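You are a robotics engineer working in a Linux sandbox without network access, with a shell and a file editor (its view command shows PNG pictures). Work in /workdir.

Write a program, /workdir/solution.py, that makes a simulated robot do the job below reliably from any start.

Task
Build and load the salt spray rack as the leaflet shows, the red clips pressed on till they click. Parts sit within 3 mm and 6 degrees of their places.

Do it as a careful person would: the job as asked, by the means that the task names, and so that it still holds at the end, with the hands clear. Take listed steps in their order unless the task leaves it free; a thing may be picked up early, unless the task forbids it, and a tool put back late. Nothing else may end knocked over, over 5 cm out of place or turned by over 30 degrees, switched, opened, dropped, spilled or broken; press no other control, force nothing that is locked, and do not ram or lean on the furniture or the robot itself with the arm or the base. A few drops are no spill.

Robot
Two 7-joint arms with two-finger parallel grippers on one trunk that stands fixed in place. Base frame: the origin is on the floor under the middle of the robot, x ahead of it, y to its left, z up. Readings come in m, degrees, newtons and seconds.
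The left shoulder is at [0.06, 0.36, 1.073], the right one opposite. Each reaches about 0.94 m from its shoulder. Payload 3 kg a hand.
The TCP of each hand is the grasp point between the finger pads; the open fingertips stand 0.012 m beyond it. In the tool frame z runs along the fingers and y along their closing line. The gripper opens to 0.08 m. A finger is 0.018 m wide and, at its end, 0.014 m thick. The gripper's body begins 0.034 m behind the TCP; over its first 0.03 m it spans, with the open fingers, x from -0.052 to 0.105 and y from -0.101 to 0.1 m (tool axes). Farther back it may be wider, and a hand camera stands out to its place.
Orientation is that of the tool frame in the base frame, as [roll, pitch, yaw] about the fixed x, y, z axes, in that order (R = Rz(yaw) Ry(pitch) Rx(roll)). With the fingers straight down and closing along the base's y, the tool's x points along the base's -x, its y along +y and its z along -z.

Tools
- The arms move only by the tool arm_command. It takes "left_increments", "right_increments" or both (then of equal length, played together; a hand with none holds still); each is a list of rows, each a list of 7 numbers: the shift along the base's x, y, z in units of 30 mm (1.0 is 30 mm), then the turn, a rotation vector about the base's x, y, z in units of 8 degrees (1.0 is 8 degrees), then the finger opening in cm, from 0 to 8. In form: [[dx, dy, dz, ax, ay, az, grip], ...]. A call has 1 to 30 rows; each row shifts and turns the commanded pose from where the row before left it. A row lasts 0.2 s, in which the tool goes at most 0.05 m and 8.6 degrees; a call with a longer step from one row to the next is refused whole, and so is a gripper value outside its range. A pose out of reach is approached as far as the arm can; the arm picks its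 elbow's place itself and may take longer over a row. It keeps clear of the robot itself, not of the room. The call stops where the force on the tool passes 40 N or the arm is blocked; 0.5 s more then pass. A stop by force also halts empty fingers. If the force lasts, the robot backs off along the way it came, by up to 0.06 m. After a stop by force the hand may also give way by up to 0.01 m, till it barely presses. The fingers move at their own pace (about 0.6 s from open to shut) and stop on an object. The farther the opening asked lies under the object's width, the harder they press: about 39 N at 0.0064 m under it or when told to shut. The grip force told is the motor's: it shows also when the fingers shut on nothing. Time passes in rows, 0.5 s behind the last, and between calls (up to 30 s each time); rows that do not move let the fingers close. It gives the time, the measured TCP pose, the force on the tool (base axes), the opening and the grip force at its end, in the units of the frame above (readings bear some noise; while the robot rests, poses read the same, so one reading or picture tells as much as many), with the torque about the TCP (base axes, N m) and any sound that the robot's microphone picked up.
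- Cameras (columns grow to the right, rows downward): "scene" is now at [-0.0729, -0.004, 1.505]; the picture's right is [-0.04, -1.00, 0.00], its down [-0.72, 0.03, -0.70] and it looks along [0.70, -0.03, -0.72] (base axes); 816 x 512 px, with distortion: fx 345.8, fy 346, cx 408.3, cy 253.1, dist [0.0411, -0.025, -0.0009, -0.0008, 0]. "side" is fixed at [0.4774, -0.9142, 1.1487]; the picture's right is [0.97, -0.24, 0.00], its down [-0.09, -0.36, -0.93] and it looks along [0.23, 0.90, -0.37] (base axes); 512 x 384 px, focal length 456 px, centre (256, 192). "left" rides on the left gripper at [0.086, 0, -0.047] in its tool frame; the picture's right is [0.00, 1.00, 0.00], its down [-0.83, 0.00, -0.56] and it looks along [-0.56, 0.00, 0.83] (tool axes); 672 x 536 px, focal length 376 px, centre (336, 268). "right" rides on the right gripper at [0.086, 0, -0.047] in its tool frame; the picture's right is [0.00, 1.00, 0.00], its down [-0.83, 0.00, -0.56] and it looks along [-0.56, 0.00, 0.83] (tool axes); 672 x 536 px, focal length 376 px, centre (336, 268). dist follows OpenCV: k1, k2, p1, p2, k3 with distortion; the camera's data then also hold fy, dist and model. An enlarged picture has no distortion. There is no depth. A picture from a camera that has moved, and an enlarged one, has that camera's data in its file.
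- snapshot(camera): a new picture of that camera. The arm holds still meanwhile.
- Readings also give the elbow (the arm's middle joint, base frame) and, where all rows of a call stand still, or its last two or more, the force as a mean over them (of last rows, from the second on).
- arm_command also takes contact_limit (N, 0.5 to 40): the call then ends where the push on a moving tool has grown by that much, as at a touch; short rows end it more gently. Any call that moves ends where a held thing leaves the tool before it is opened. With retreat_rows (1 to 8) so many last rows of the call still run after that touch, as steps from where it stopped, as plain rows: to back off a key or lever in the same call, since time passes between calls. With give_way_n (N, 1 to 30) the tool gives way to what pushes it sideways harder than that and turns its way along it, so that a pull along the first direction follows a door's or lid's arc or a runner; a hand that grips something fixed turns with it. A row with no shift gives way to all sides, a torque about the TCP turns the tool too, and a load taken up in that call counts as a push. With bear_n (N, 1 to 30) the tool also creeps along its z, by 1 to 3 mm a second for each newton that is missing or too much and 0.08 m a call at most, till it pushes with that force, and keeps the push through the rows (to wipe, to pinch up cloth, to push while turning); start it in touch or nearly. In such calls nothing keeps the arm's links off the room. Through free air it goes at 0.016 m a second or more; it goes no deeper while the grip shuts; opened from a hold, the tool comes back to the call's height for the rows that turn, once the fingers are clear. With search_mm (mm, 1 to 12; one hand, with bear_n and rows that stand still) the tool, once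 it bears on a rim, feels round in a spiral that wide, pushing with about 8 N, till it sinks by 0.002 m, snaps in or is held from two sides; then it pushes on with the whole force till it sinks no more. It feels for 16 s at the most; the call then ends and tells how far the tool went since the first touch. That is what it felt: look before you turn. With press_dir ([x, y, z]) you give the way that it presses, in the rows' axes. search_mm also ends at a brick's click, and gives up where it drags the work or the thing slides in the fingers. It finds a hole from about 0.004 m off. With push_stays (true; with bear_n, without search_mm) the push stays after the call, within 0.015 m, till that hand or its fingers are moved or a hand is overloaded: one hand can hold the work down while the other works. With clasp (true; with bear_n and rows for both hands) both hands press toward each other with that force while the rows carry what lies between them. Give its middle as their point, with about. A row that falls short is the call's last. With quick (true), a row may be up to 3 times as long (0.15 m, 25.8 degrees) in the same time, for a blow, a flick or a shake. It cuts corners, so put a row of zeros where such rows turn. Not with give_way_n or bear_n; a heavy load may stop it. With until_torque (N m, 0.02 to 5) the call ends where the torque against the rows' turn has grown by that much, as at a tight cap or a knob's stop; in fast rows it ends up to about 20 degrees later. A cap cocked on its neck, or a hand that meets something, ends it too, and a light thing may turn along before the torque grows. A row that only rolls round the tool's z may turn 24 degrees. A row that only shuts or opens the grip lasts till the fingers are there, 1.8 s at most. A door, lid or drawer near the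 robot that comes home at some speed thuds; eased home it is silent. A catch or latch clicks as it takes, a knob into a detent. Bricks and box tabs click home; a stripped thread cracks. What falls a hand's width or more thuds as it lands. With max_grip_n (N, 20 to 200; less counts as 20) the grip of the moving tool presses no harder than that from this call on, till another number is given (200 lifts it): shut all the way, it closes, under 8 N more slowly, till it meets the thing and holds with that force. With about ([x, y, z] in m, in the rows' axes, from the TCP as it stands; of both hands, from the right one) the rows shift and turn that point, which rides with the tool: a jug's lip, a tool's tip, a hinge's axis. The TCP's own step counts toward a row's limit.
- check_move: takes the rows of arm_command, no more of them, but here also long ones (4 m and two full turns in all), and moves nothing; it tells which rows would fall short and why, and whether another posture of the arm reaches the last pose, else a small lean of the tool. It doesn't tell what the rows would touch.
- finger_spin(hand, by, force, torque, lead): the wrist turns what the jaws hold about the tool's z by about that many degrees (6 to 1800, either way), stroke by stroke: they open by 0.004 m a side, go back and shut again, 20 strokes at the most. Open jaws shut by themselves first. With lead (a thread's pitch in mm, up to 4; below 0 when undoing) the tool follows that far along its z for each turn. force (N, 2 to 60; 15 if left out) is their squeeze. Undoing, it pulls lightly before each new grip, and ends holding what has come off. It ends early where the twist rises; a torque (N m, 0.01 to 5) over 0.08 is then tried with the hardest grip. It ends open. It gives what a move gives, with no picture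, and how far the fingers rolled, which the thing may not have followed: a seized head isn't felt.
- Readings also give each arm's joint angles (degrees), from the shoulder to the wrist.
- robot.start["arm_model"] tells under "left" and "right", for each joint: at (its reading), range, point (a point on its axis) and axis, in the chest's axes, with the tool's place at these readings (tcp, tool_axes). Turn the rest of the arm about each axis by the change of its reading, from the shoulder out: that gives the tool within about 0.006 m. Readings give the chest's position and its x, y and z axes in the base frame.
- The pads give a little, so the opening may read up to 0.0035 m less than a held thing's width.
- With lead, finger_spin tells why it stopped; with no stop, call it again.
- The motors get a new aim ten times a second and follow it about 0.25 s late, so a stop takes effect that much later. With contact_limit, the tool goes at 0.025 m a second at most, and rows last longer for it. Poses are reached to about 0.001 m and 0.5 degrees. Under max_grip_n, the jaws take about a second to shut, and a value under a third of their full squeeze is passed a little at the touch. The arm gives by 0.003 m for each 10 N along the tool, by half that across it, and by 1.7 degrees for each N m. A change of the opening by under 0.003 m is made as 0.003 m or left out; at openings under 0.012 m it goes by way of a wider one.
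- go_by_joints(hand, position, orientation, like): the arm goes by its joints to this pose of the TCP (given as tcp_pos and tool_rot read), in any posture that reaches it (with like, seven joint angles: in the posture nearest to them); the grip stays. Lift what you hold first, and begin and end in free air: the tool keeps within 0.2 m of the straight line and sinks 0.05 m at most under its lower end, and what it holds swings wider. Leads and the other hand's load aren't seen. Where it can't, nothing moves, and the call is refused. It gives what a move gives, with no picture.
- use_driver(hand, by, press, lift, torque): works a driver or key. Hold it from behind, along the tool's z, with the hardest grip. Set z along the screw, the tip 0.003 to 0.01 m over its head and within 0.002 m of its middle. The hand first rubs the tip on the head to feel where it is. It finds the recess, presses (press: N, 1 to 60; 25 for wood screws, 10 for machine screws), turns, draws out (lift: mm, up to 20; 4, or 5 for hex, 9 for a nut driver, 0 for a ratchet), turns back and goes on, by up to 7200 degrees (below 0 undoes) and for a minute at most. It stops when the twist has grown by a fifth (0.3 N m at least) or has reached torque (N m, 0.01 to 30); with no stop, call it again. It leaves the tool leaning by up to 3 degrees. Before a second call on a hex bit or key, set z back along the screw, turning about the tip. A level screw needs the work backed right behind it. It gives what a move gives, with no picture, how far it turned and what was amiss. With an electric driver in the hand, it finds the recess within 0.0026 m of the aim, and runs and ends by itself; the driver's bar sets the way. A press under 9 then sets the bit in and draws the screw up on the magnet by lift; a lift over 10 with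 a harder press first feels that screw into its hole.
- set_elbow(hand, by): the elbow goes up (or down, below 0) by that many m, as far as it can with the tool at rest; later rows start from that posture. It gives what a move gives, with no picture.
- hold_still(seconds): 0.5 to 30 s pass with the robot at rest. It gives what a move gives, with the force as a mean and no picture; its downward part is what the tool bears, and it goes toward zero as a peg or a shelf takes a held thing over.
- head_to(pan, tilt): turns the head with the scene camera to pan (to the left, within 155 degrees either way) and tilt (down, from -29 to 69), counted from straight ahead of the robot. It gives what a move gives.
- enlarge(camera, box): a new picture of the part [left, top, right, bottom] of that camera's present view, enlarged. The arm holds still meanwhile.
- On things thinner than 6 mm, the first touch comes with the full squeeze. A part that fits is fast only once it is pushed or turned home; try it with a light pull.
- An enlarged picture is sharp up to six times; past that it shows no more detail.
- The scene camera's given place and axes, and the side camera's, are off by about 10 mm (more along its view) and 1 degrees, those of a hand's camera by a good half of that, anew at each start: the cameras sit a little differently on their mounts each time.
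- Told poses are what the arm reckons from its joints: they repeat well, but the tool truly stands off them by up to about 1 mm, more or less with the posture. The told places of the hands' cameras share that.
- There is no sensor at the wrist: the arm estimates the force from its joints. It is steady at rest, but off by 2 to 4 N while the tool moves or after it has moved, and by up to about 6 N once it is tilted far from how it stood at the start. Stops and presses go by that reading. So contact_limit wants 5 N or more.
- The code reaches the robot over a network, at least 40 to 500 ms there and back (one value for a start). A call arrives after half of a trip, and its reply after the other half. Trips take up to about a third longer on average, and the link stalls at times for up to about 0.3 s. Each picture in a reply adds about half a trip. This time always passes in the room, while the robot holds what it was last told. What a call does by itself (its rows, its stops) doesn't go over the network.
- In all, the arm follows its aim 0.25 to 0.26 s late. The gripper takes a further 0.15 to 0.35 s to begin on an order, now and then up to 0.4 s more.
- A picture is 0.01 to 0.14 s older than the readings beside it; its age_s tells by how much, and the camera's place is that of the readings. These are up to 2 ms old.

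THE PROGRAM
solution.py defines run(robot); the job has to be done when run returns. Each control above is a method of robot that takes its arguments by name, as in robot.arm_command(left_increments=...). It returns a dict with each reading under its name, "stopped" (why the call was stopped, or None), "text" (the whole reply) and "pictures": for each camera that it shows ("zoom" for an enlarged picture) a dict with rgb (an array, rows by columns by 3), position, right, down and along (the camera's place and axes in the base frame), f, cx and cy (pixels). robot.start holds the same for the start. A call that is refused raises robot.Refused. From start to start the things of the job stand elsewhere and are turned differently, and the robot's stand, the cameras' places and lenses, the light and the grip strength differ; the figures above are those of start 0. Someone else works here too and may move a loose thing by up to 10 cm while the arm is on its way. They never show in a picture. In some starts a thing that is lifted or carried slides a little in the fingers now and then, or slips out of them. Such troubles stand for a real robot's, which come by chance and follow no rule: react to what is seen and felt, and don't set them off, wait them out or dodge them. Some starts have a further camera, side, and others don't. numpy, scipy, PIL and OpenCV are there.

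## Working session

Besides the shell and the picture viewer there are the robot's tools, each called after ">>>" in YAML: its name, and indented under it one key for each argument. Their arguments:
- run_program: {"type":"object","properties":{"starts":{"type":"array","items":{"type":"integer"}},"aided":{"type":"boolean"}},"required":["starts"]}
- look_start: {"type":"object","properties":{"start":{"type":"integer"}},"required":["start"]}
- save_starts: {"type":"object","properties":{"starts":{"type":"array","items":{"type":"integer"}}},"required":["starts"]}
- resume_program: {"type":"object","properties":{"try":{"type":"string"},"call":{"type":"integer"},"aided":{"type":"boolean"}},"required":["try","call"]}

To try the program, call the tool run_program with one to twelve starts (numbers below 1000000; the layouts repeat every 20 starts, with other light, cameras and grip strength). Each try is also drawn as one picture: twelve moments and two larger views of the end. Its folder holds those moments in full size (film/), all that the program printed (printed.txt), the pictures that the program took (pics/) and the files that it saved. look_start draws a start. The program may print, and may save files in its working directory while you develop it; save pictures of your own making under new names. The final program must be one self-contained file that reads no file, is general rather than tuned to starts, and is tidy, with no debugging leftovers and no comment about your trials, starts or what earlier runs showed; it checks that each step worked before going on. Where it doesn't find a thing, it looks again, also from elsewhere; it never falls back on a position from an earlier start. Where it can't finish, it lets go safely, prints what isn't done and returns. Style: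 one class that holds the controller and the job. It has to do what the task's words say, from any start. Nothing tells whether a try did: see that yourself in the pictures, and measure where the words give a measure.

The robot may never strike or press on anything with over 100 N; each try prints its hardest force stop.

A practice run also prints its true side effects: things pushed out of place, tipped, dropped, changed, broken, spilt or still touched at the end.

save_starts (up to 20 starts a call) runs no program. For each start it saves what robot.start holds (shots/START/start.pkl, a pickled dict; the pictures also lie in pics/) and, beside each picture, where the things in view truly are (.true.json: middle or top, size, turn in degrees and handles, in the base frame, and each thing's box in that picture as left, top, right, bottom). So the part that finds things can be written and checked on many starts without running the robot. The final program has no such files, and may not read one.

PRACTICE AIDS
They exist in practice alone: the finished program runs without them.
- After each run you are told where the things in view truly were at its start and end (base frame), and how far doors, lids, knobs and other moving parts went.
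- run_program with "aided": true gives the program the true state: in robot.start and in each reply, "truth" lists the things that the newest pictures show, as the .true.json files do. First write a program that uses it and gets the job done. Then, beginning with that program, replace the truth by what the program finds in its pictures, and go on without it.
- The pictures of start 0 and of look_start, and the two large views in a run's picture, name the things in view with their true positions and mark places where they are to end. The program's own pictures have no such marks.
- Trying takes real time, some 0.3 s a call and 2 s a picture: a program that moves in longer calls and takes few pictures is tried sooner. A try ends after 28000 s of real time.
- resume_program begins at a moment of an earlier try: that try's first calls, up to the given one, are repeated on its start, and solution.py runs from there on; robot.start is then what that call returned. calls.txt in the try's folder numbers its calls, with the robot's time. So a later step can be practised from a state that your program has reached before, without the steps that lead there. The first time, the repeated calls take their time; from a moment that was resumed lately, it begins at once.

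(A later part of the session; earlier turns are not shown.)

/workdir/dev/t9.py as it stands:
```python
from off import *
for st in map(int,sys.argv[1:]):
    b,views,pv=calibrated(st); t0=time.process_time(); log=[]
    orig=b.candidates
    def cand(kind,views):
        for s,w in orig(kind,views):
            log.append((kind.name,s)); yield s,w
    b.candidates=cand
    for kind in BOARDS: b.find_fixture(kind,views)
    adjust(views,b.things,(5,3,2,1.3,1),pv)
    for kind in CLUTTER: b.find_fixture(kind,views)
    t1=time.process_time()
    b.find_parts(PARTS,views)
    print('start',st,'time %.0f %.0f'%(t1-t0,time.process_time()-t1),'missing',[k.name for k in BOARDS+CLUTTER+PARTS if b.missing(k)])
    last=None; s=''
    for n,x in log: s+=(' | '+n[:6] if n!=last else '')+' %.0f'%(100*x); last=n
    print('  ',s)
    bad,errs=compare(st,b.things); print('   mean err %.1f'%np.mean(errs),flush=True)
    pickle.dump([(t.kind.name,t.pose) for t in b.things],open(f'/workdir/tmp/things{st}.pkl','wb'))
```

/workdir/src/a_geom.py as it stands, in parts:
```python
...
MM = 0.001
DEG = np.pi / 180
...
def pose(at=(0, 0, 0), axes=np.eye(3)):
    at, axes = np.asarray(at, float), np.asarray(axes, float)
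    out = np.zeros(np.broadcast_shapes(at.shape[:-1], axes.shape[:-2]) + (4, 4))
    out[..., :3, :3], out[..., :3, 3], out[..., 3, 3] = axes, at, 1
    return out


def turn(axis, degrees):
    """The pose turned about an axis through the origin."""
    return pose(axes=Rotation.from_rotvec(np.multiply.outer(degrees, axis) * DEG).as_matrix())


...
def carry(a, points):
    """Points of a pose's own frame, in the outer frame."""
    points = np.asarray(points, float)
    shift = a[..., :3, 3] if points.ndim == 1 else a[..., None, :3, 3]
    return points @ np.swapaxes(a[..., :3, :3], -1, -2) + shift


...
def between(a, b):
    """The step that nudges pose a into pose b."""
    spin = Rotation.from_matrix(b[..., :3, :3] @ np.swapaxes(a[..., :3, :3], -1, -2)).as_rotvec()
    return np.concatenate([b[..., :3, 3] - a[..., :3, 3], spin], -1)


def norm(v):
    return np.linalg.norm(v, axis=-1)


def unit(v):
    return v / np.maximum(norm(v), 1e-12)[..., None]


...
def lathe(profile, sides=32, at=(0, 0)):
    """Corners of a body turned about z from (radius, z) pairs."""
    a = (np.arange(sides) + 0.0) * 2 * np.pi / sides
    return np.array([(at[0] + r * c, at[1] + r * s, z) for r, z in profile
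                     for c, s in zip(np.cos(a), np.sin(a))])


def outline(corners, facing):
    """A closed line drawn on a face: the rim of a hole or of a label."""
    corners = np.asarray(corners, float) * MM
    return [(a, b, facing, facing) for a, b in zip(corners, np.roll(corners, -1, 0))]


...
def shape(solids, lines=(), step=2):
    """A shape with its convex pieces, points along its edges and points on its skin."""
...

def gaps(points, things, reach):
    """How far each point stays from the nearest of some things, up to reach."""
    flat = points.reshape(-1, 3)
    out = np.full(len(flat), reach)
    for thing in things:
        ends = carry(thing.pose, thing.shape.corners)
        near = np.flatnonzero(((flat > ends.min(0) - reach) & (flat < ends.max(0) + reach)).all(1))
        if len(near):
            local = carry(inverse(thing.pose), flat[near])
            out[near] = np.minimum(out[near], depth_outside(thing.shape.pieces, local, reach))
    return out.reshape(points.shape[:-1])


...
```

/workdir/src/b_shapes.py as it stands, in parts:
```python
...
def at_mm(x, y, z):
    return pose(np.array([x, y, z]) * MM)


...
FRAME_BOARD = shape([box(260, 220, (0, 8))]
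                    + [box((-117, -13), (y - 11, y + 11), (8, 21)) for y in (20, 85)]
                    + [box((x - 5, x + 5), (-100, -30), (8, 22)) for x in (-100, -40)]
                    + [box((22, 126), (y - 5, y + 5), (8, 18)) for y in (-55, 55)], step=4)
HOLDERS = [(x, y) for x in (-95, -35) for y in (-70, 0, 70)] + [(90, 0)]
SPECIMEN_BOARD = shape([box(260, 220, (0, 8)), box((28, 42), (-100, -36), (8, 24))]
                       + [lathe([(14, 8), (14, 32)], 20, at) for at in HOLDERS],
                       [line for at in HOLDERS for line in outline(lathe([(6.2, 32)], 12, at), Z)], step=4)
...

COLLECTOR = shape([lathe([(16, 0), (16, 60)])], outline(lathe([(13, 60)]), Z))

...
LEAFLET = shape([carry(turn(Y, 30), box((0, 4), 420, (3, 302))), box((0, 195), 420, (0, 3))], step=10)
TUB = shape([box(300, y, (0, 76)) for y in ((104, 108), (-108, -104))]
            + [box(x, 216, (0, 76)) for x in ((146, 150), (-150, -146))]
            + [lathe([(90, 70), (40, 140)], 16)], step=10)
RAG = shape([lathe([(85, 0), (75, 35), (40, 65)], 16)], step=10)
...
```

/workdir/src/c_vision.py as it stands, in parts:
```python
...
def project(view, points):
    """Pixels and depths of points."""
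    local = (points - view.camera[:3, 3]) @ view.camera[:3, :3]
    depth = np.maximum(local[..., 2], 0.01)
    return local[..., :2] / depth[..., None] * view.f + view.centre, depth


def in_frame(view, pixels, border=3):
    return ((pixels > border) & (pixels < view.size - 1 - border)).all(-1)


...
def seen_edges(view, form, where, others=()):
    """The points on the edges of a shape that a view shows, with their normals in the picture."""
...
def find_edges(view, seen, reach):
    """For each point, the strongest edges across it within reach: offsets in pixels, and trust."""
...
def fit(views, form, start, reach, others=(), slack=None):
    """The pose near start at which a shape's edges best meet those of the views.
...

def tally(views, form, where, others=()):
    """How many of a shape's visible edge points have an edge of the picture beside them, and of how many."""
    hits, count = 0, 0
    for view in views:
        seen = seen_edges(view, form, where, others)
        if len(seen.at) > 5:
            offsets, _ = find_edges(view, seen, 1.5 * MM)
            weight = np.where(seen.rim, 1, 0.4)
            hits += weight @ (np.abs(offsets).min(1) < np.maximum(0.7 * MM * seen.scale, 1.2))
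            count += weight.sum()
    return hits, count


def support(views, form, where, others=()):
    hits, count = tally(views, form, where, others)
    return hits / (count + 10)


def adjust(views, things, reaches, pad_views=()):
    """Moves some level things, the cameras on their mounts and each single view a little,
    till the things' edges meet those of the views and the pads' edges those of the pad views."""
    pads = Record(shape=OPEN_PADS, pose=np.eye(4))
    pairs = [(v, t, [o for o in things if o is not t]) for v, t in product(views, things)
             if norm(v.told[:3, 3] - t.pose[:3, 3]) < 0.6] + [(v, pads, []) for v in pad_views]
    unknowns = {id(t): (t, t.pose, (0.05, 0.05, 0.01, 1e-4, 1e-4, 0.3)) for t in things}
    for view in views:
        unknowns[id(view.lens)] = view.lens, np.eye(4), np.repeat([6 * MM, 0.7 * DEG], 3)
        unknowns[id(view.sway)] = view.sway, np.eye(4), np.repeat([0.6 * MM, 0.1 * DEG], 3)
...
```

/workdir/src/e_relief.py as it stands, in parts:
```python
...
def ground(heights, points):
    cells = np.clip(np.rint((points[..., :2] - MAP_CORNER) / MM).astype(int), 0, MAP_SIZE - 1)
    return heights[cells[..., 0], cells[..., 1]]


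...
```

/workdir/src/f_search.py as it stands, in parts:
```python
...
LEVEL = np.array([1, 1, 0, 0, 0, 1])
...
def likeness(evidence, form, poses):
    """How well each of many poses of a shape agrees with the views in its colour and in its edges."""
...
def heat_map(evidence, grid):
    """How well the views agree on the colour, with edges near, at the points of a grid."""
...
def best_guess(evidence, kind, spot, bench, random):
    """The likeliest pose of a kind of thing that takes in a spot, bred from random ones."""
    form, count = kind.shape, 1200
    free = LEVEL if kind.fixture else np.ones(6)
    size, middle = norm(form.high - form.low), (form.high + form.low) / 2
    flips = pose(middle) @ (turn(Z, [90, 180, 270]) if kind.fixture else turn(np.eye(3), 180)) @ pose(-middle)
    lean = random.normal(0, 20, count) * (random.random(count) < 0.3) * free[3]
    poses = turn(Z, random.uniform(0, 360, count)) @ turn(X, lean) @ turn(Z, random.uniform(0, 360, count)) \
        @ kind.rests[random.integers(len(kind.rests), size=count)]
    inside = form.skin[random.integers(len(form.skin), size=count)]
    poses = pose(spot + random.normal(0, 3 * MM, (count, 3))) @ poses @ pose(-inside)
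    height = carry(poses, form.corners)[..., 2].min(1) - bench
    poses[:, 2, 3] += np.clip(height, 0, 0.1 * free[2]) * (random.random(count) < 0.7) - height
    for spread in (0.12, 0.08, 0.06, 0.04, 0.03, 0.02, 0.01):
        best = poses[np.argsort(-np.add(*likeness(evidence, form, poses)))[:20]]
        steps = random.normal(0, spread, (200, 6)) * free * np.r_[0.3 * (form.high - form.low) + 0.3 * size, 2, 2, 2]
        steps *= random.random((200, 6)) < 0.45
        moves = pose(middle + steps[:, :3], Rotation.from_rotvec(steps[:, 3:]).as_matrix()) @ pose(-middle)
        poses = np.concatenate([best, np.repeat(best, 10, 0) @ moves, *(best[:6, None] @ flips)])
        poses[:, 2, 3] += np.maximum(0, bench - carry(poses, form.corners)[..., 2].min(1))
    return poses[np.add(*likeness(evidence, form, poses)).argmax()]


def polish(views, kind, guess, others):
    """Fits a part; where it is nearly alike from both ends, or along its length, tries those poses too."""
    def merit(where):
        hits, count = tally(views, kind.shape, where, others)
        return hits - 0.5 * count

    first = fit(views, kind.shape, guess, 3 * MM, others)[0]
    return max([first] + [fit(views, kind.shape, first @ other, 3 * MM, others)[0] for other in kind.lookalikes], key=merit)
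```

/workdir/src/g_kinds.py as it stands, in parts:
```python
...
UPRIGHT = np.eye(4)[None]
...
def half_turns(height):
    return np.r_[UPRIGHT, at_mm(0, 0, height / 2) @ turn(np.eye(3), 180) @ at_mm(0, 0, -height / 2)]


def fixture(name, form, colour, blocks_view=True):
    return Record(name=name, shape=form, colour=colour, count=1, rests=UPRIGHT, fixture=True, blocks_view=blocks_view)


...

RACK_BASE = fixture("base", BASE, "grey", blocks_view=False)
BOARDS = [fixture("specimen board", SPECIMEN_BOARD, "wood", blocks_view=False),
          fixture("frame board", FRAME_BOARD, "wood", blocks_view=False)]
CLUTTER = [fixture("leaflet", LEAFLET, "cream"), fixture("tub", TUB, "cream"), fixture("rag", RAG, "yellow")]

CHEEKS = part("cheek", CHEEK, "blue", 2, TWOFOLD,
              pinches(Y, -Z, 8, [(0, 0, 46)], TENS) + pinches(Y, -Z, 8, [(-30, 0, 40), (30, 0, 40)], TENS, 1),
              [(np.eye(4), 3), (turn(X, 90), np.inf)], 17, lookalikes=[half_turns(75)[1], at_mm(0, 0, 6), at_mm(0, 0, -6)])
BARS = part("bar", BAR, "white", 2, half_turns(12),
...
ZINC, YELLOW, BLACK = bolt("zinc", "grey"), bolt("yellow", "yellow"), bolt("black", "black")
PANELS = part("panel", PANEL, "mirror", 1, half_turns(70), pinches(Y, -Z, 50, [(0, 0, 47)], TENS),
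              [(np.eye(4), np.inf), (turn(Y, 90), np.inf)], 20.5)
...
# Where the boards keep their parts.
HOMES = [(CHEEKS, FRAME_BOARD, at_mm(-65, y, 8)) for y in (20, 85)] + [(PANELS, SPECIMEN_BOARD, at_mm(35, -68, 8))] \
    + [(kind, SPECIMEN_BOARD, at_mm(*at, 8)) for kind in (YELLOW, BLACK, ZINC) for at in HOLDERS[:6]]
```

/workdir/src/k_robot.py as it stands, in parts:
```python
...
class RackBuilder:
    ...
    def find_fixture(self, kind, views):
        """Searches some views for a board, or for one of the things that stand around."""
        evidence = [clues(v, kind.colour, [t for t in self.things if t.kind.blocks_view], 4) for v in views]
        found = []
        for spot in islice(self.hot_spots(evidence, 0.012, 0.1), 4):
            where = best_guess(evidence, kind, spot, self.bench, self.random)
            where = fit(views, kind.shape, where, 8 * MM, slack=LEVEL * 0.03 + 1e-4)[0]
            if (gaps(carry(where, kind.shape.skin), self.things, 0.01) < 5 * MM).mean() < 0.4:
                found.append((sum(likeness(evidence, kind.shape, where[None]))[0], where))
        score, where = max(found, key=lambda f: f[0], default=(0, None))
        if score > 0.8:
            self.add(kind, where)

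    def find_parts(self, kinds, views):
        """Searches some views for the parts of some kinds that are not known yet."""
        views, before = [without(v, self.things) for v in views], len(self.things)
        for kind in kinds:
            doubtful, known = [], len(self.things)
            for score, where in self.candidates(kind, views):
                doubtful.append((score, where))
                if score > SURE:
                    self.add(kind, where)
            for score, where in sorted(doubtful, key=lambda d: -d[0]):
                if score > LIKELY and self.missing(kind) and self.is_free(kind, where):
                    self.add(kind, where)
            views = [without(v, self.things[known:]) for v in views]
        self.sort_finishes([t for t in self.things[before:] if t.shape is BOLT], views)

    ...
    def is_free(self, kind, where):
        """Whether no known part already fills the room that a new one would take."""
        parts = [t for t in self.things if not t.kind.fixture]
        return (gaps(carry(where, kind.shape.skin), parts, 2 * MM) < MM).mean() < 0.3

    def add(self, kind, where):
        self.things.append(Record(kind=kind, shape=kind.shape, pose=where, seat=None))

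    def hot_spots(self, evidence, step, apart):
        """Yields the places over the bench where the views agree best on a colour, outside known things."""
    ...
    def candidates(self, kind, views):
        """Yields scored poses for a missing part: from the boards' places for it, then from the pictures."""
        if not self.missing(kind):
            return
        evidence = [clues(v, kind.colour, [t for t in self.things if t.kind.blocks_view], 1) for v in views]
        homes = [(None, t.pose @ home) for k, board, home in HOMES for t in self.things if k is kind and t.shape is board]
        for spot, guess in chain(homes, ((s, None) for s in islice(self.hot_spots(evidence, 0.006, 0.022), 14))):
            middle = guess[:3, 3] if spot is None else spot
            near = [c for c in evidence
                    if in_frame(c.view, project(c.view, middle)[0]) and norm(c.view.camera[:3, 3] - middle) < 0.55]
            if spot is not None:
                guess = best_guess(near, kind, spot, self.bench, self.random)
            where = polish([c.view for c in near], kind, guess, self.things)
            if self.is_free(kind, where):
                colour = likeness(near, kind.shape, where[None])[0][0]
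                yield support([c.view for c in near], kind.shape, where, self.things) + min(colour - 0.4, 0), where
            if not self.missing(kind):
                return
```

View /workdir/tmp/a.png

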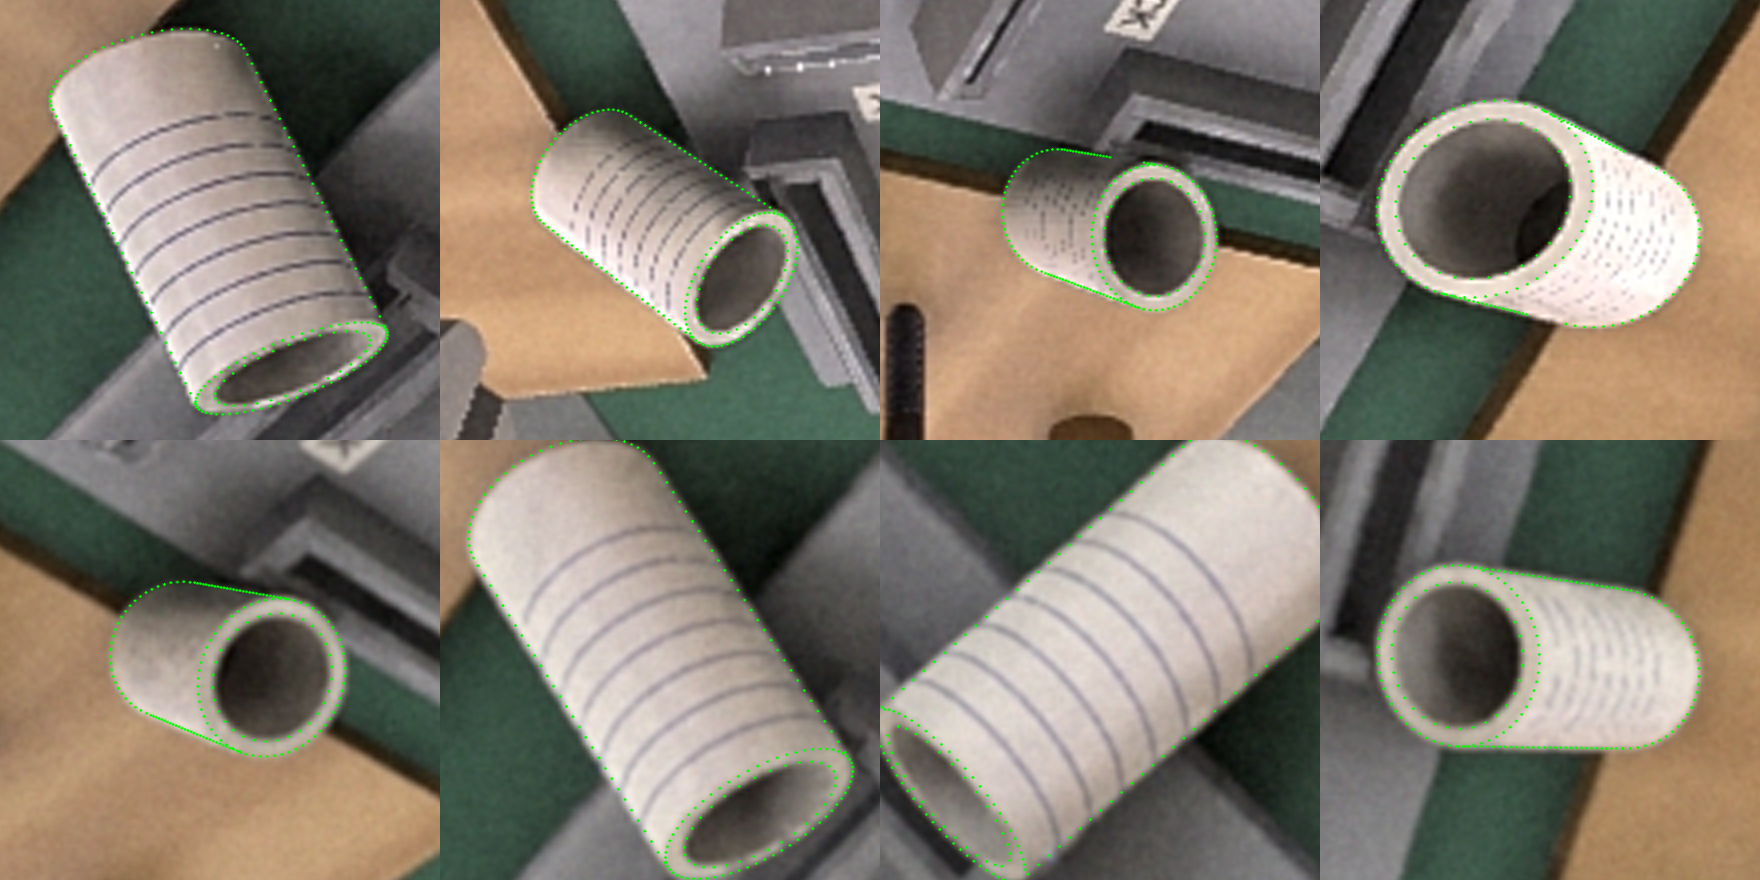

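```bash
cd /workdir && python - <<'EOF'
p='src/b_shapes.py'; s=open(p).read()
s=s.replace("outline(lathe([(13, 60)]), Z))","outline(lathe([(12.4, 60)]), Z))")
open(p,'w').write(s)
p='src/f_search.py'; s=open(p).read()
old=s[s.index('def polish'):]
new='''def levelled(kind, where):
    """A part's pose, tipped about its middle into the nearest of the ways it can lie."""
    ups = (kind.rests[:, None] @ kind.twins)[..., 2, :3].reshape(-1, 3) @ where[:3, :3].T
    up, middle = ups[ups[:, 2].argmax()], carry(where, (kind.shape.low + kind.shape.high) / 2)
    return pose(middle) @ turn(unit(np.cross(up, Z)), np.arccos(min(up[2], 1)) / DEG) @ pose(-middle) @ where


def polish(views, kind, guess, others):
    """Fits a part from a guess, and from the poses that it is easily mistaken for. Returns the
    best pose and its support."""
    first = fit(views, kind.shape, guess, 3 * MM, others)
    starts = [levelled(kind, first[0]), *(first[0] @ other for other in kind.lookalikes)]
    fits = [first] + [fit(views, kind.shape, s, 3 * MM, others) for s in starts if norm(between(s, first[0])) > 0.004]
    return max(fits, key=lambda f: f[1] + 0.02 * f[0][2, 2])
'''
s=s.replace(old,new)
open(p,'w').write(s)
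p='src/c_vision.py'; s=open(p).read()
old=s[s.index('def tally'):s.index('def adjust')]
new='''def support(views, form, where, others=()):
    """The share of a shape's visible edges that have an edge of the picture right beside them."""
    hits, count = 0, 0
    for view in views:
        seen = seen_edges(view, form, where, others)
        if len(seen.at) > 5:
            offsets, _ = find_edges(view, seen, 1.5 * MM)
            weight = np.where(seen.rim, 1, 0.4)
            hits += weight @ (np.abs(offsets).min(1) < np.maximum(0.7 * MM * seen.scale, 1.2))
            count += weight.sum()
    return hits / (count + 10)


'''
s=s.replace(old,new)
open(p,'w').write(s)
p='src/g_kinds.py'; s=open(p).read()
s=s.replace(", lookalikes=[half_turns(75)[1], at_mm(0, 0, 6), at_mm(0, 0, -6)])",", lookalikes=[at_mm(0, 0, 6), at_mm(0, 0, -6)])")
s=s.replace("""HOMES = [(CHEEKS, FRAME_BOARD, at_mm(-65, y, 8)) for y in (20, 85)] + [(PANELS, SPECIMEN_BOARD, at_mm(35, -68, 8))] \\
    + [(kind, SPECIMEN_BOARD, at_mm(*at, 8)) for kind in (YELLOW, BLACK, ZINC) for at in HOLDERS[:6]]""","""HOMES = [(CHEEKS, FRAME_BOARD, at_mm(-65, y, 8)) for y in (20, 85)] + [(PANELS, SPECIMEN_BOARD, at_mm(35, -68, 8))]""")
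open(p,'w').write(s)
p='src/k_robot.py'; s=open(p).read()
s=s.replace("""            where = polish([c.view for c in near], kind, guess, self.things)
            if self.is_free(kind, where):
                colour = likeness(near, kind.shape, where[None])[0][0]
                yield support([c.view for c in near], kind.shape, where, self.things) + min(colour - 0.4, 0), where
""","""            where, share = polish([c.view for c in near], kind, guess, self.things)
            if self.is_free(kind, where):
                yield share + min(likeness(near, kind.shape, where[None])[0][0] - 0.4, 0), where
""")
s=s.replace("""                found.append((sum(likeness(evidence, kind.shape, where[None]))[0], where))
""","""                found.append((sum(likeness(evidence, kind.shape, where[None]))[0], where))
                print('   ',kind.name,round(found[-1][0],2),where[:2,3].round(2),end='')
""")
open(p,'w').write(s)
EOF
cd dev && export OMP_NUM_THREADS=1 OPENBLAS_NUM_THREADS=1 && (python t9.py $(seq 0 9) > ../tmp/o1.txt 2>&1 & python t9.py $(seq 10 19) > ../tmp/o2.txt 2>&1; wait; cat ../tmp/o1.txt ../tmp/o2.txt | sed 's/specimen board/S/g; s/frame board/F/g; s/leaflet/L/g; s/    / /g')
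```

```text
 S 1.59 [ 0.7  -0.31] S 0.98 [0.68 0.22] S 1.59 [ 0.7  -0.31] S 1.59 [ 0.7  -0.31] F 1.14 [0.69 0.22] L 1.42 [ 0.95 -0.07] L 1.42 [ 0.95 -0.07] L 1.42 [ 0.95 -0.07] L 1.42 [ 0.95 -0.07] tub 1.16 [ 1.02 -0.54] tub 0.44 [ 0.91 -0.34] tub 1.16 [ 1.02 -0.54] tub 0.89 [0.67 0.66] rag 0.99 [0.89 0.5 ] rag 0.99 [0.89 0.5 ]start 0 time 32 24 missing []
 | cheek 73 81 | bar 82 84 | clip 55 81 82 | funnel 67 | panel 79 | collec 93 | yellow 77 79 | black  77 71 | zinc b 58 58 21 78 34 33 31 26 36 19 30 24 24
   OFF zinc sample bolt [0.614, -0.454, 0.748] [-1.1 -0.7  2.9] tilt 95 vs 86
   mean err 1.2
 S 1.16 [0.75 0.18] S 1.15 [0.75 0.18] S 1.54 [ 0.75 -0.36] S 1.54 [ 0.75 -0.36] F 1.53 [0.75 0.18] F 1.53 [0.75 0.18] L 1.39 [ 1.   -0.06] L 1.4 [ 1.   -0.06] L 1.39 [ 1.   -0.06] L 1.07 [ 0.91 -0.69] tub 1.16 [ 1.06 -0.59] tub 1.13 [ 1.06 -0.59] tub 0.43 [ 0.97 -0.4 ] tub 0.46 [0.99 0.31] rag 1.12 [0.93 0.45] rag 1.1 [0.94 0.45] rag 1.12 [0.93 0.45]start 1 time 32 18 missing []
 | cheek 80 81 | bar 89 90 | clip 87 89 | funnel 78 | panel 75 | collec 91 | yellow 77 67 | black  69 75 | zinc b 83 16 71
   mean err 1.0
 S 1.6 [ 0.75 -0.31] S 1.6 [ 0.75 -0.31] S 1.01 [0.74 0.22] S 1.09 [0.74 0.24] F 1.24 [0.76 0.22] F 1.24 [0.76 0.22] L 1.34 [ 1.01 -0.01] L 1.34 [ 1.01 -0.01] L 1.34 [ 1.01 -0.01] L 1.34 [ 1.01 -0.01] tub 1.04 [ 1.06 -0.54] tub 1.04 [ 1.06 -0.54] tub 0.42 [ 0.93 -0.33] tub 0.4 [0.9 0.3] rag 1.03 [0.95 0.5 ] rag 0.37 [ 0.68 -0.27] rag 1.01 [0.95 0.5 ] rag 1.0 [0.95 0.5 ]start 2 time 31 18 missing []
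 | cheek 74 76 | bar 89 85 | clip 85 88 | funnel 74 | panel 79 | collec 30 45 36 87 | yellow 65 80 | black  80 81 | zinc b 78 72
   mean err 0.9
 S 1.01 [0.72 0.3 ] S 1.01 [0.72 0.3 ] S 1.01 [0.72 0.3 ] S 1.49 [ 0.7  -0.25] F 1.43 [0.73 0.3 ] F 1.43 [0.73 0.3 ] F 1.43 [0.73 0.3 ] L 1.27 [ 0.98 -0.02] L 1.27 [ 0.98 -0.01] L 0.62 [0.63 0.2 ] L 1.27 [ 0.98 -0.01] tub 0.46 [0.89 0.27] tub 0.44 [0.64 0.45] tub 0.53 [ 0.94 -0.3 ] tub 1.19 [ 1.01 -0.49] rag 1.0 [0.89 0.57] rag 0.99 [0.89 0.57] rag 0.99 [0.89 0.57]start 3 time 32 24 missing ['black bolt']
 | cheek 68 72 | bar 79 87 | clip 78 76 | funnel 73 | panel 72 | collec 89 | yellow 37 77 75 | black  85 29 -40 -40 14 34 23 37 -40 -40 35 39 | zinc b 77 16 43 34 24 37 37 75
   OFF oxide sample bolt [0.664, -0.251, 0.774] [198.2 -29.1 -25.6] tilt 87 vs 0
   mean err 13.6
 S 1.5 [ 0.7  -0.36] S 1.11 [0.67 0.2 ] S 1.11 [0.67 0.2 ] S 1.5 [ 0.7  -0.36] F 1.28 [0.68 0.2 ] F 1.28 [0.68 0.2 ] L 1.52 [ 0.97 -0.14] L 1.52 [ 0.97 -0.14] L 1.52 [ 0.97 -0.14] L 1.52 [ 0.97 -0.14] tub 1.24 [ 1.01 -0.6 ] tub 0.47 [0.59 0.21] tub 0.47 [0.59 0.21] tub 1.23 [ 1.01 -0.6 ] rag 0.95 [0.93 0.44] rag 0.99 [0.93 0.44] rag 0.98 [0.93 0.44]start 4 time 33 17 missing []
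 | cheek 83 84 | bar 85 87 | clip 88 88 | funnel 74 | panel 75 | collec 86 | yellow 79 69 | black  87 83 | zinc b 80 70
   mean err 1.1
 S 1.49 [ 0.7  -0.26] S 1.06 [0.69 0.26] S 1.49 [ 0.7  -0.26] S 1.49 [ 0.7  -0.26] F 1.32 [0.69 0.26] L 1.36 [ 0.95 -0.03] L 1.36 [ 0.95 -0.03] L 1.36 [ 0.95 -0.03] L 1.19 [ 1.07 -0.57] tub 1.28 [ 1.01 -0.49] tub 0.93 [0.67 0.71] tub 0.54 [ 0.88 -0.29] tub 1.28 [ 1.01 -0.49] rag 0.97 [0.88 0.55] rag 0.25 [ 0.63 -0.07] rag 0.93 [0.89 0.55]start 5 time 33 18 missing []
 | cheek 71 80 | bar 83 82 | clip 87 46 89 | funnel 75 | panel 72 | collec 73 | yellow 76 65 | black  69 76 | zinc b 71 19 63
   mean err 1.5
 S 1.5 [ 0.75 -0.26] S 1.15 [0.76 0.27] S 1.15 [0.76 0.27] S 1.15 [0.76 0.27] F 1.43 [0.76 0.27] F 1.43 [0.76 0.27] F 1.43 [0.76 0.27] L 1.16 [ 1.21 -0.04] L 1.39 [1.01 0.02] L 1.39 [1.01 0.02] L 1.39 [1.01 0.02] tub 0.57 [0.91 0.33] tub 0.57 [0.91 0.33] tub 1.17 [ 1.06 -0.5 ] tub 0.58 [0.95 0.25] rag 1.02 [0.94 0.57] rag 0.95 [0.94 0.57]start 6 time 33 17 missing []
 | cheek 78 77 | bar 89 89 | clip 81 85 | funnel 69 | panel 74 | collec 88 | yellow 73 80 | black  86 75 | zinc b 78 70
   mean err 0.6
 S 1.55 [ 0.7  -0.26] S 1.2 [0.71 0.27] S 1.55 [ 0.7  -0.26] S 1.2 [0.71 0.27] F 1.52 [0.71 0.27] F 1.52 [0.71 0.27] L 1.29 [ 1.   -0.01] L 1.29 [ 1.   -0.01] L 1.29 [ 1.   -0.01] L 1.11 [ 0.86 -0.61] tub 1.14 [ 1.02 -0.49] tub 0.37 [ 0.63 -0.32] tub 1.14 [ 1.02 -0.49] tub 1.05 [ 1.02 -0.5 ] rag 1.06 [0.9  0.55] rag 1.07 [0.89 0.55] rag 1.06 [0.89 0.55] rag 0.31 [ 0.48 -0.11]start 7 time 33 21 missing []
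 | cheek 77 79 | bar 83 92 | clip 59 86 77 | funnel 77 | panel 81 | collec 88 | yellow 84 69 | black  76 86 | zinc b 20 26 34 35 33 29 78 30 30 31 34 74
   mean err 0.6
 S 1.34 [ 0.7  -0.26] S 1.08 [0.68 0.27] S 1.34 [ 0.7  -0.26] S 1.08 [0.68 0.27] F 1.53 [0.68 0.27] F 1.53 [0.68 0.27] L 1.38 [ 0.96 -0.02] L 1.38 [ 0.96 -0.02] L 1.38 [ 0.96 -0.02] L 0.95 [ 1.02 -0.64] tub 1.15 [ 1.01 -0.49] tub 0.43 [0.72 0.23] tub 1.17 [ 1.01 -0.49] tub 0.43 [0.72 0.23] rag 1.03 [0.9  0.55] rag 0.37 [ 0.48 -0.15] rag 1.03 [0.9  0.55] rag 0.25 [ 0.58 -0.12]start 8 time 31 17 missing []
 | cheek 87 90 | bar 86 83 | clip 89 47 91 | funnel 68 | panel 78 | collec 92 | yellow 67 83 | black  75 70 | zinc b 21 74 28 73
   mean err 1.5
 S 1.57 [ 0.75 -0.31] S 1.18 [0.73 0.22] S 1.57 [ 0.75 -0.31] S 1.18 [0.73 0.22] F 1.46 [0.73 0.23] F 1.46 [0.73 0.23] L 1.32 [ 1.05 -0.05] L 1.32 [ 1.05 -0.05] L 1.32 [ 1.04 -0.05] L 1.02 [ 1.06 -0.69] tub 1.24 [ 1.06 -0.54] tub 1.24 [ 1.06 -0.54] tub 0.43 [ 0.95 -0.34] tub 1.24 [ 1.06 -0.54] rag 1.06 [0.94 0.49] rag 0.21 [ 0.68 -0.12] rag 1.06 [0.94 0.49]start 9 time 31 19 missing []
 | cheek 88 86 | bar 87 86 | clip 86 85 | funnel 76 | panel 80 | collec 94 | yellow 70 85 | black  84 80 | zinc b 83 24 31 29 30 28 29 27 27 28 69
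   mean err 1.0
 S 1.52 [ 0.7  -0.21] S 1.52 [ 0.7  -0.21] S 1.1 [0.69 0.35] S 1.11 [0.69 0.35] F 1.32 [0.7  0.35] F 1.32 [0.7  0.35] L 1.31 [0.97 0.09] L 1.31 [0.97 0.09] L 1.11 [ 1.17 -0.04] L 1.01 [ 0.87 -0.55] tub 1.18 [ 1.01 -0.44] tub 1.18 [ 1.01 -0.44] tub 0.5 [ 0.88 -0.23] tub 1.18 [ 1.01 -0.44] rag 0.93 [0.89 0.6 ] rag 0.95 [0.89 0.6 ] rag 0.87 [0.93 0.58]start 10 time 31 17 missing []
 | cheek 79 74 | bar 83 86 | clip 87 77 | funnel 64 | panel 83 | collec 89 | yellow 69 71 | black  65 -40 -40 67 | zinc b 72 66
   mean err 1.1
 S 1.49 [ 0.75 -0.16] S 0.97 [0.76 0.37] S 0.94 [0.76 0.37] S 1.48 [ 0.75 -0.16] F 1.33 [0.76 0.37] F 1.33 [0.76 0.37] L 1.36 [1.01 0.1 ] L 1.36 [1.01 0.1 ] L 1.18 [1.24 0.23] L 1.36 [1.01 0.1 ] tub 0.54 [ 0.93 -0.19] tub 1.07 [ 1.07 -0.39] tub 1.07 [ 1.07 -0.39] tub 1.07 [ 1.07 -0.39] rag 0.94 [0.94 0.65] rag 0.94 [0.94 0.65] rag 0.26 [0.62 0.04] rag 0.99 [0.94 0.65]start 11 time 33 21 missing []
 | cheek 84 75 | bar 89 88 | clip 89 88 | funnel 56 56 56 51 57 30 55 56 56 57 -3 56 57 -15 | panel 79 | collec 91 | yellow 74 67 | black  71 45 70 | zinc b 70 70
   mean err 1.2
 S 1.57 [ 0.7  -0.26] S 1.16 [0.69 0.26] S 1.16 [0.69 0.26] S 1.57 [ 0.7  -0.26] F 1.45 [0.69 0.27] F 1.45 [0.69 0.27] L 1.4 [ 0.96 -0.  ] L 1.4 [ 0.96 -0.  ] L 1.41 [ 0.97 -0.  ] L 1.4 [ 0.96 -0.  ] tub 1.19 [ 1.01 -0.49] tub 1.2 [ 1.01 -0.49] tub 0.47 [ 0.56 -0.25] tub 0.81 [0.76 0.79] rag 1.01 [0.9  0.57] rag 1.0 [0.9  0.57] rag 0.37 [ 0.48 -0.14]start 12 time 31 21 missing []
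 | cheek 81 82 | bar 88 85 | clip 85 43 90 | funnel 73 | panel 75 | collec 45 92 | yellow 66 31 84 | black  78 77 | zinc b 56 76 21 38 63
   mean err 1.6
 S 0.96 [0.68 0.2 ] S 1.48 [ 0.7  -0.31] S 0.97 [0.69 0.2 ] S 1.48 [ 0.7  -0.31] F 1.36 [0.69 0.2 ] F 1.36 [0.69 0.2 ] L 1.37 [ 0.97 -0.1 ] L 1.37 [ 0.97 -0.1 ] L 1.37 [ 0.97 -0.1 ] L 0.97 [ 1.06 -0.65] tub 1.08 [ 1.01 -0.55] tub 0.41 [ 0.8  -0.38] tub 1.08 [ 1.01 -0.55] tub 0.39 [0.71 0.17] rag 1.04 [0.88 0.49] rag 1.03 [0.88 0.49] rag 1.03 [0.88 0.49]start 13 time 33 22 missing []
 | cheek 75 77 | bar 67 87 | clip 86 45 46 83 | funnel 76 | panel 70 | collec 37 30 27 23 90 | yellow 75 66 | black  79 -40 -40 68 | zinc b 73 76
   OFF hanger bar [0.902, 0.166, 0.746] [0.5 0.8 6.7] tilt 27 vs 0
   mean err 1.4
 S 1.48 [ 0.75 -0.21] S 1.48 [ 0.75 -0.21] S 1.16 [0.75 0.35] S 1.16 [0.75 0.35] F 1.4 [0.75 0.35] F 1.4 [0.75 0.35] L 1.36 [1.04 0.02] L 1.36 [1.04 0.02] L 1.36 [1.04 0.02] L 1.35 [1.04 0.02] tub 1.21 [ 1.06 -0.45] tub 1.21 [ 1.07 -0.44] tub 1.21 [ 1.06 -0.44] tub 1.21 [ 1.07 -0.44] rag 0.99 [0.95 0.59] rag 1.0 [0.95 0.6 ] rag 1.0 [0.95 0.6 ]start 14 time 34 23 missing ['zinc bolt']
 | cheek 74 80 | bar 89 88 | clip 88 45 80 | funnel 78 | panel 79 | collec 84 | yellow 72 65 | black  81 76 | zinc b 74 18 38 35 37 34 39 35 35 27 29 33 35 27
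   OFF zinc sample bolt [0.815, -0.273, 0.774] [-130.3  -38.5 0.9] tilt 1 vs 0
   mean err 9.3
 S 1.54 [ 0.7  -0.26] S 1.54 [ 0.7  -0.26] S 0.87 [0.7  0.28] S 0.86 [0.7  0.28] F 1.18 [0.71 0.26] F 1.18 [0.71 0.26] L 1.37 [ 0.95 -0.05] L 1.37 [ 0.95 -0.05] L 1.37 [ 0.95 -0.05] L 0.83 [ 0.87 -0.6 ] tub 1.06 [ 1.02 -0.5 ] tub 1.08 [ 1.02 -0.5 ] tub 0.44 [ 0.91 -0.27] tub 1.08 [ 1.02 -0.5 ] rag 0.92 [0.9  0.54] rag 0.36 [ 0.48 -0.17] rag 0.92 [0.9  0.54]start 15 time 33 18 missing []
 | cheek 86 77 | bar 81 83 | clip 86 81 | funnel 73 | panel 75 | collec 86 | yellow 82 83 | black  81 82 | zinc b 78 78
   mean err 1.2
 S 1.55 [ 0.75 -0.31] S 1.2 [0.76 0.26] S 1.55 [ 0.75 -0.31] S 1.2 [0.76 0.26] F 1.5 [0.76 0.26] F 1.5 [0.76 0.26] L 1.5 [ 1.01 -0.12] L 1.5 [ 1.01 -0.12] L 1.5 [ 1.01 -0.12] L 1.5 [ 1.01 -0.12] tub 0.62 [0.91 0.34] tub 1.32 [ 1.06 -0.55] tub 0.57 [0.92 0.3 ] tub 0.62 [0.91 0.34] rag 0.97 [0.99 0.48] rag 0.98 [0.99 0.48] rag 0.95 [0.94 0.53]start 16 time 33 17 missing []
 | cheek 82 79 | bar 86 85 | clip 88 89 | funnel 76 | panel 75 | collec 86 | yellow 65 32 17 67 | black  84 78 | zinc b 74 73
   mean err 0.9
 S 1.51 [ 0.75 -0.16] S 1.51 [ 0.75 -0.16] S 1.07 [0.72 0.4 ] S 1.1 [0.72 0.4 ] F 1.14 [0.75 0.38] F 1.14 [0.75 0.38] L 1.3 [1.   0.15] L 1.3 [1.   0.15] L 1.3 [1.   0.15] L 1.3 [1.   0.15] tub 1.06 [ 1.06 -0.39] tub 0.44 [ 0.96 -0.18] tub 1.06 [ 1.06 -0.39] tub 1.06 [ 1.06 -0.39] rag 0.9 [0.94 0.67] rag 0.97 [0.98 0.63] rag 0.43 [ 0.66 -0.13] rag 0.43 [ 0.66 -0.13]start 17 time 33 21 missing []
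 | cheek 84 77 | bar 87 90 | clip 89 82 | funnel 71 | panel 79 | collec 87 | yellow 80 26 72 | black  84 86 | zinc b 73 16 14 33 24 19 26 68
   mean err 0.8
 S 1.52 [ 0.75 -0.36] S 1.08 [0.76 0.17] S 1.52 [ 0.75 -0.36] S 1.08 [0.76 0.17] F 1.51 [0.76 0.17] F 1.51 [0.76 0.17] L 1.26 [ 1.04 -0.09] L 1.26 [ 1.04 -0.09] L 1.26 [ 1.04 -0.09] L 0.94 [ 0.92 -0.7 ] tub 1.1 [ 1.06 -0.6 ] tub 1.09 [ 1.06 -0.6 ] tub 0.39 [ 0.93 -0.38] tub 0.43 [0.75 0.13] rag 0.96 [0.94 0.44] rag 0.97 [0.94 0.44] rag 0.3 [ 0.83 -0.26]start 18 time 31 19 missing []
 | cheek 85 78 | bar 85 83 | clip 78 87 | funnel 78 | panel 76 | collec 92 | yellow 80 74 | black  77 -40 73 | zinc b 71 78
   mean err 1.0
 S 1.14 [0.69 0.32] S 1.52 [ 0.7  -0.21] S 1.14 [0.69 0.32] S 1.52 [ 0.7  -0.21] F 1.44 [0.69 0.32] F 1.44 [0.69 0.32] L 1.27 [0.97 0.01] L 1.27 [0.97 0.01] L 1.27 [0.97 0.01] L 0.96 [ 0.87 -0.55] tub 0.98 [ 1.01 -0.45] tub 0.36 [ 0.63 -0.27] tub 0.98 [ 1.01 -0.45] tub 0.44 [0.92 0.4 ] rag 1.02 [0.89 0.59] rag 0.43 [ 0.62 -0.18] rag 1.03 [0.89 0.59] rag 1.05 [0.89 0.59]start 19 time 31 22 missing []
 | cheek 86 84 | bar 90 42 74 | clip 87 89 | funnel 64 | panel 81 | collec 91 | yellow 73 77 | black  88 68 | zinc b 78 75
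   mean err 1.1
```

```bash
cd /workdir && python - <<'EOF'
p='src/f_search.py'; s=open(p).read()
old=s[s.index('def levelled'):s.index('def polish')]
new='''def standing_guesses(evidence, form, grid):
    """The likeliest of the places of a grid for a round thing that stands upright."""
    heat = sum(heat_map(evidence, grid + share * form.high[2] * Z) for share in (0.5, 0.95))
    spots = grid.reshape(-1, 3)[np.argsort(-heat.ravel())[:1500]]
    scores = np.add(*likeness(evidence, form, pose(spots)))
    for _ in range(4):
        best = spots[scores.argmax()]
        scores[norm(spots - best) < 0.015] = -1
        yield pose(best)


def levelled(kind, where):
    """A part's pose, tipped into the nearest of the ways it can lie, on the same ground."""
    ups = (kind.rests[:, None] @ kind.twins)[..., 2, :3].reshape(-1, 3) @ where[:3, :3].T
    up, middle = ups[ups[:, 2].argmax()], carry(where, (kind.shape.low + kind.shape.high) / 2)
    tipped = pose(middle) @ turn(unit(np.cross(up, Z)), np.arccos(min(up[2], 1)) / DEG) @ pose(-middle) @ where
    return pose(Z * (lowest(kind.shape, where) - lowest(kind.shape, tipped))) @ tipped


'''
s=s.replace(old,new)
s=s.replace("height = carry(poses, form.corners)[..., 2].min(1) - bench","height = lowest(form, poses) - bench")
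s=s.replace("bench - carry(poses, form.corners)[..., 2].min(1))","bench - lowest(form, poses))")
open(p,'w').write(s)
p='src/a_geom.py'; s=open(p).read()
s=s.replace('def gaps(points','''def lowest(form, where):
    return carry(where, form.corners)[..., 2].min(-1)


def gaps(points''')
open(p,'w').write(s)

p='src/g_kinds.py'; s=open(p).read()
s=s.replace('''def fixture(name, form, colour, blocks_view=True):
    return Record(name=name, shape=form, colour=colour, count=1, rests=UPRIGHT, fixture=True, blocks_view=blocks_view)''','''def fixture(name, form, colour, sure, blocks_view=True):
    """A thing that stays where it is. sure: the likeness from which on a find is not in doubt."""
    return Record(name=name, shape=form, colour=colour, count=1, rests=UPRIGHT, fixture=True, sure=sure,
                  blocks_view=blocks_view)''')
s=s.replace('BASE, "grey", blocks_view','BASE, "grey", 1, blocks_view').replace('SPECIMEN_BOARD, "wood", blocks','SPECIMEN_BOARD, "wood", 1.33, blocks').replace('FRAME_BOARD, "wood", blocks','FRAME_BOARD, "wood", 1.13, blocks')
s=s.replace('''CLUTTER = [fixture("leaflet", LEAFLET, "cream"), fixture("tub", TUB, "cream"), fixture("rag", RAG, "yellow")]''','''CLUTTER = [fixture("leaflet", LEAFLET, "cream", 1.26), fixture("tub", TUB, "cream", 1.03),
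           fixture("rag", RAG, "yellow", 0.9)]''')
open(p,'w').write(s)

p='src/k_robot.py'; s=open(p).read()
old=s[s.index('        found = []\n        for spot in islice(self.hot_spots(evidence, 0.012'):s.index('    def find_parts')]
new='''        score, best = 0, None
        for spot in islice(self.hot_spots(evidence, 0.012, 0.1), 9):
            where = best_guess(evidence, kind, spot, self.bench, self.random)
            where = fit(views, kind.shape, where, 8 * MM, slack=LEVEL * 0.03 + 1e-4)[0]
            if (gaps(carry(where, kind.shape.skin), self.things, 0.01) < 5 * MM).mean() < 0.4:
                score, best = max((score, best), (sum(likeness(evidence, kind.shape, where[None]))[0], where),
                                  key=lambda found: found[0])
            if score > kind.sure:
                break
        if score > 0.75 * kind.sure:
            self.add(kind, best)

'''
s=s.replace(old,new)
old=s[s.index('        homes = [(None'):s.index('            where, share = polish')]
new='''        guesses = [t.pose @ home for k, board, home in HOMES for t in self.things if k is kind and t.shape is board]
        if len(kind.twins) > 4:
            floor = np.moveaxis(np.mgrid[-0.33:0.27:0.003, -0.66:0.66:0.003, 0:0.009:0.008], 0, -1)
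            guesses = standing_guesses(evidence, kind.shape, carry(self.base.pose, floor))
        spots = islice(self.hot_spots(evidence, 0.006, 0.022), 14)
        for spot, guess in chain(((g[:3, 3], g) for g in guesses), ((s, None) for s in spots)):
            near = [c for c in evidence
                    if in_frame(c.view, project(c.view, spot)[0]) and norm(c.view.camera[:3, 3] - spot) < 0.55]
            if guess is None:
                guess = best_guess(near, kind, spot, self.bench, self.random)
'''
s=s.replace(old,new)
open(p,'w').write(s)
EOF
cd dev && export OMP_NUM_THREADS=1 OPENBLAS_NUM_THREADS=1 && (python t9.py $(seq 0 9) > ../tmp/o1.txt 2>&1 & python t9.py $(seq 10 19) > ../tmp/o2.txt 2>&1; wait; cat ../tmp/o1.txt ../tmp/o2.txt | grep -v "mean err")
```

```text
start 0 time 12 18 missing []
    | cheek 73 81 | bar 82 84 | clip 43 83 82 | funnel 66 | panel 78 | collec 93 | yellow 77 79 | black  70 77 | zinc b 77 15 24 14 60
start 1 time 12 20 missing []
    | cheek 80 81 | bar 89 90 | clip 45 87 89 | funnel 16 12 16 14 79 | panel 75 | collec 91 | yellow 77 68 | black  69 16 20 16 75 | zinc b 83 72
start 2 time 14 19 missing []
    | cheek 75 76 | bar 89 50 86 | clip 85 88 | funnel 77 | panel 79 | collec 88 | yellow 80 -8 26 11 65 | black  80 81 | zinc b 77 71
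start 3 time 17 23 missing []
    | cheek 68 72 | bar 79 87 | clip 78 76 | funnel 73 | panel 72 | collec 89 | yellow 75 77 | black  20 0 14 19 85 35 30 -40 15 -40 21 26 30 -40 48 25 40 | zinc b 78 37 -40 26 19 25 31 42 23 36 20 75
   OFF oxide sample bolt [0.664, -0.251, 0.774] [198.2 -29.1 -25.6] tilt 87 vs 0
start 4 time 12 16 missing []
    | cheek 83 84 | bar 60 87 86 | clip 56 88 89 | funnel 79 | panel 75 | collec 86 | yellow 79 69 | black  87 83 | zinc b 80 70
start 5 time 12 20 missing []
    | cheek 71 80 | bar 83 58 83 | clip 87 89 | funnel 74 | panel 73 | collec 26 10 34 -4 73 | yellow 75 65 | black  68 76 | zinc b 72 10 18 58 15 63
start 6 time 15 16 missing []
    | cheek 78 77 | bar 89 89 | clip 81 85 | funnel 62 | panel 75 | collec 88 | yellow 72 80 | black  86 78 | zinc b 78 71
start 7 time 12 17 missing []
    | cheek 77 79 | bar 83 92 | clip 87 77 | funnel 78 | panel 81 | collec 88 | yellow 84 69 | black  75 85 | zinc b 78 78
start 8 time 13 18 missing []
    | cheek 87 90 | bar 86 83 | clip 89 47 91 | funnel 69 | panel 78 | collec 92 | yellow 82 19 8 17 67 | black  76 75 | zinc b 75 72
start 9 time 13 15 missing []
    | cheek 88 86 | bar 60 86 | clip 86 85 | funnel 77 | panel 79 | collec 93 | yellow 85 70 | black  84 80 | zinc b 84 72
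   OFF hanger bar [0.881, 0.242, 0.757] [ 1.6 -0.1  7. ] tilt 151 vs 7
start 10 time 16 18 missing []
    | cheek 79 74 | bar 83 86 | clip 46 87 77 | funnel 64 | panel 83 | collec 90 | yellow 70 68 | black  65 -40 -40 60 -40 -40 67 | zinc b 72 66
start 11 time 14 24 missing []
    | cheek 84 75 | bar 89 88 | clip 89 88 | funnel 47 50 32 19 55 56 56 56 55 16 45 56 56 47 -7 56 30 -17 | panel 79 | collec 92 | yellow 75 22 22 18 67 | black  70 73 | zinc b 69 24 14 11 70
start 12 time 12 21 missing []
    | cheek 81 81 | bar 88 85 | clip 50 57 90 85 | funnel 72 | panel 75 | collec 91 | yellow 84 33 30 25 66 | black  78 78 | zinc b 74 29 23 36 63
start 13 time 11 18 missing []
    | cheek 75 77 | bar 90 87 | clip 86 81 | funnel 77 | panel 70 | collec 90 | yellow 74 67 | black  13 18 16 14 79 -40 -40 68 | zinc b 75 71
start 14 time 13 22 missing []
    | cheek 74 80 | bar 89 88 | clip 88 50 80 | funnel 14 10 -1 5 78 | panel 79 | collec 84 | yellow 72 64 | black  81 76 | zinc b 74 -10 -35 14 23 36 37 37 36 37 36 36 24 31 36 25 25 72
start 15 time 16 16 missing []
    | cheek 86 77 | bar 81 83 | clip 86 81 | funnel 73 | panel 77 | collec 86 | yellow 70 82 | black  83 82 | zinc b 77 78
start 16 time 14 16 missing []
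    | cheek 82 79 | bar 86 87 | clip 88 89 | funnel 68 | panel 74 | collec 23 20 26 19 86 | yellow 67 65 | black  78 78 | zinc b 73 74
start 17 time 15 18 missing []
    | cheek 84 77 | bar 87 90 | clip 89 82 | funnel 71 | panel 79 | collec 87 | yellow 81 72 | black  86 84 | zinc b 74 67
start 18 time 25 18 missing []
    | cheek 85 78 | bar 85 83 | clip 77 51 87 | funnel 78 | panel 76 | collec 92 | yellow 80 20 22 19 74 | black  78 75 | zinc b 78 71
start 19 time 23 17 missing []
    | cheek 86 83 | bar 90 74 | clip 87 89 | funnel 66 | panel 81 | collec 90 | yellow 77 73 | black  88 69 | zinc b 78 70
```

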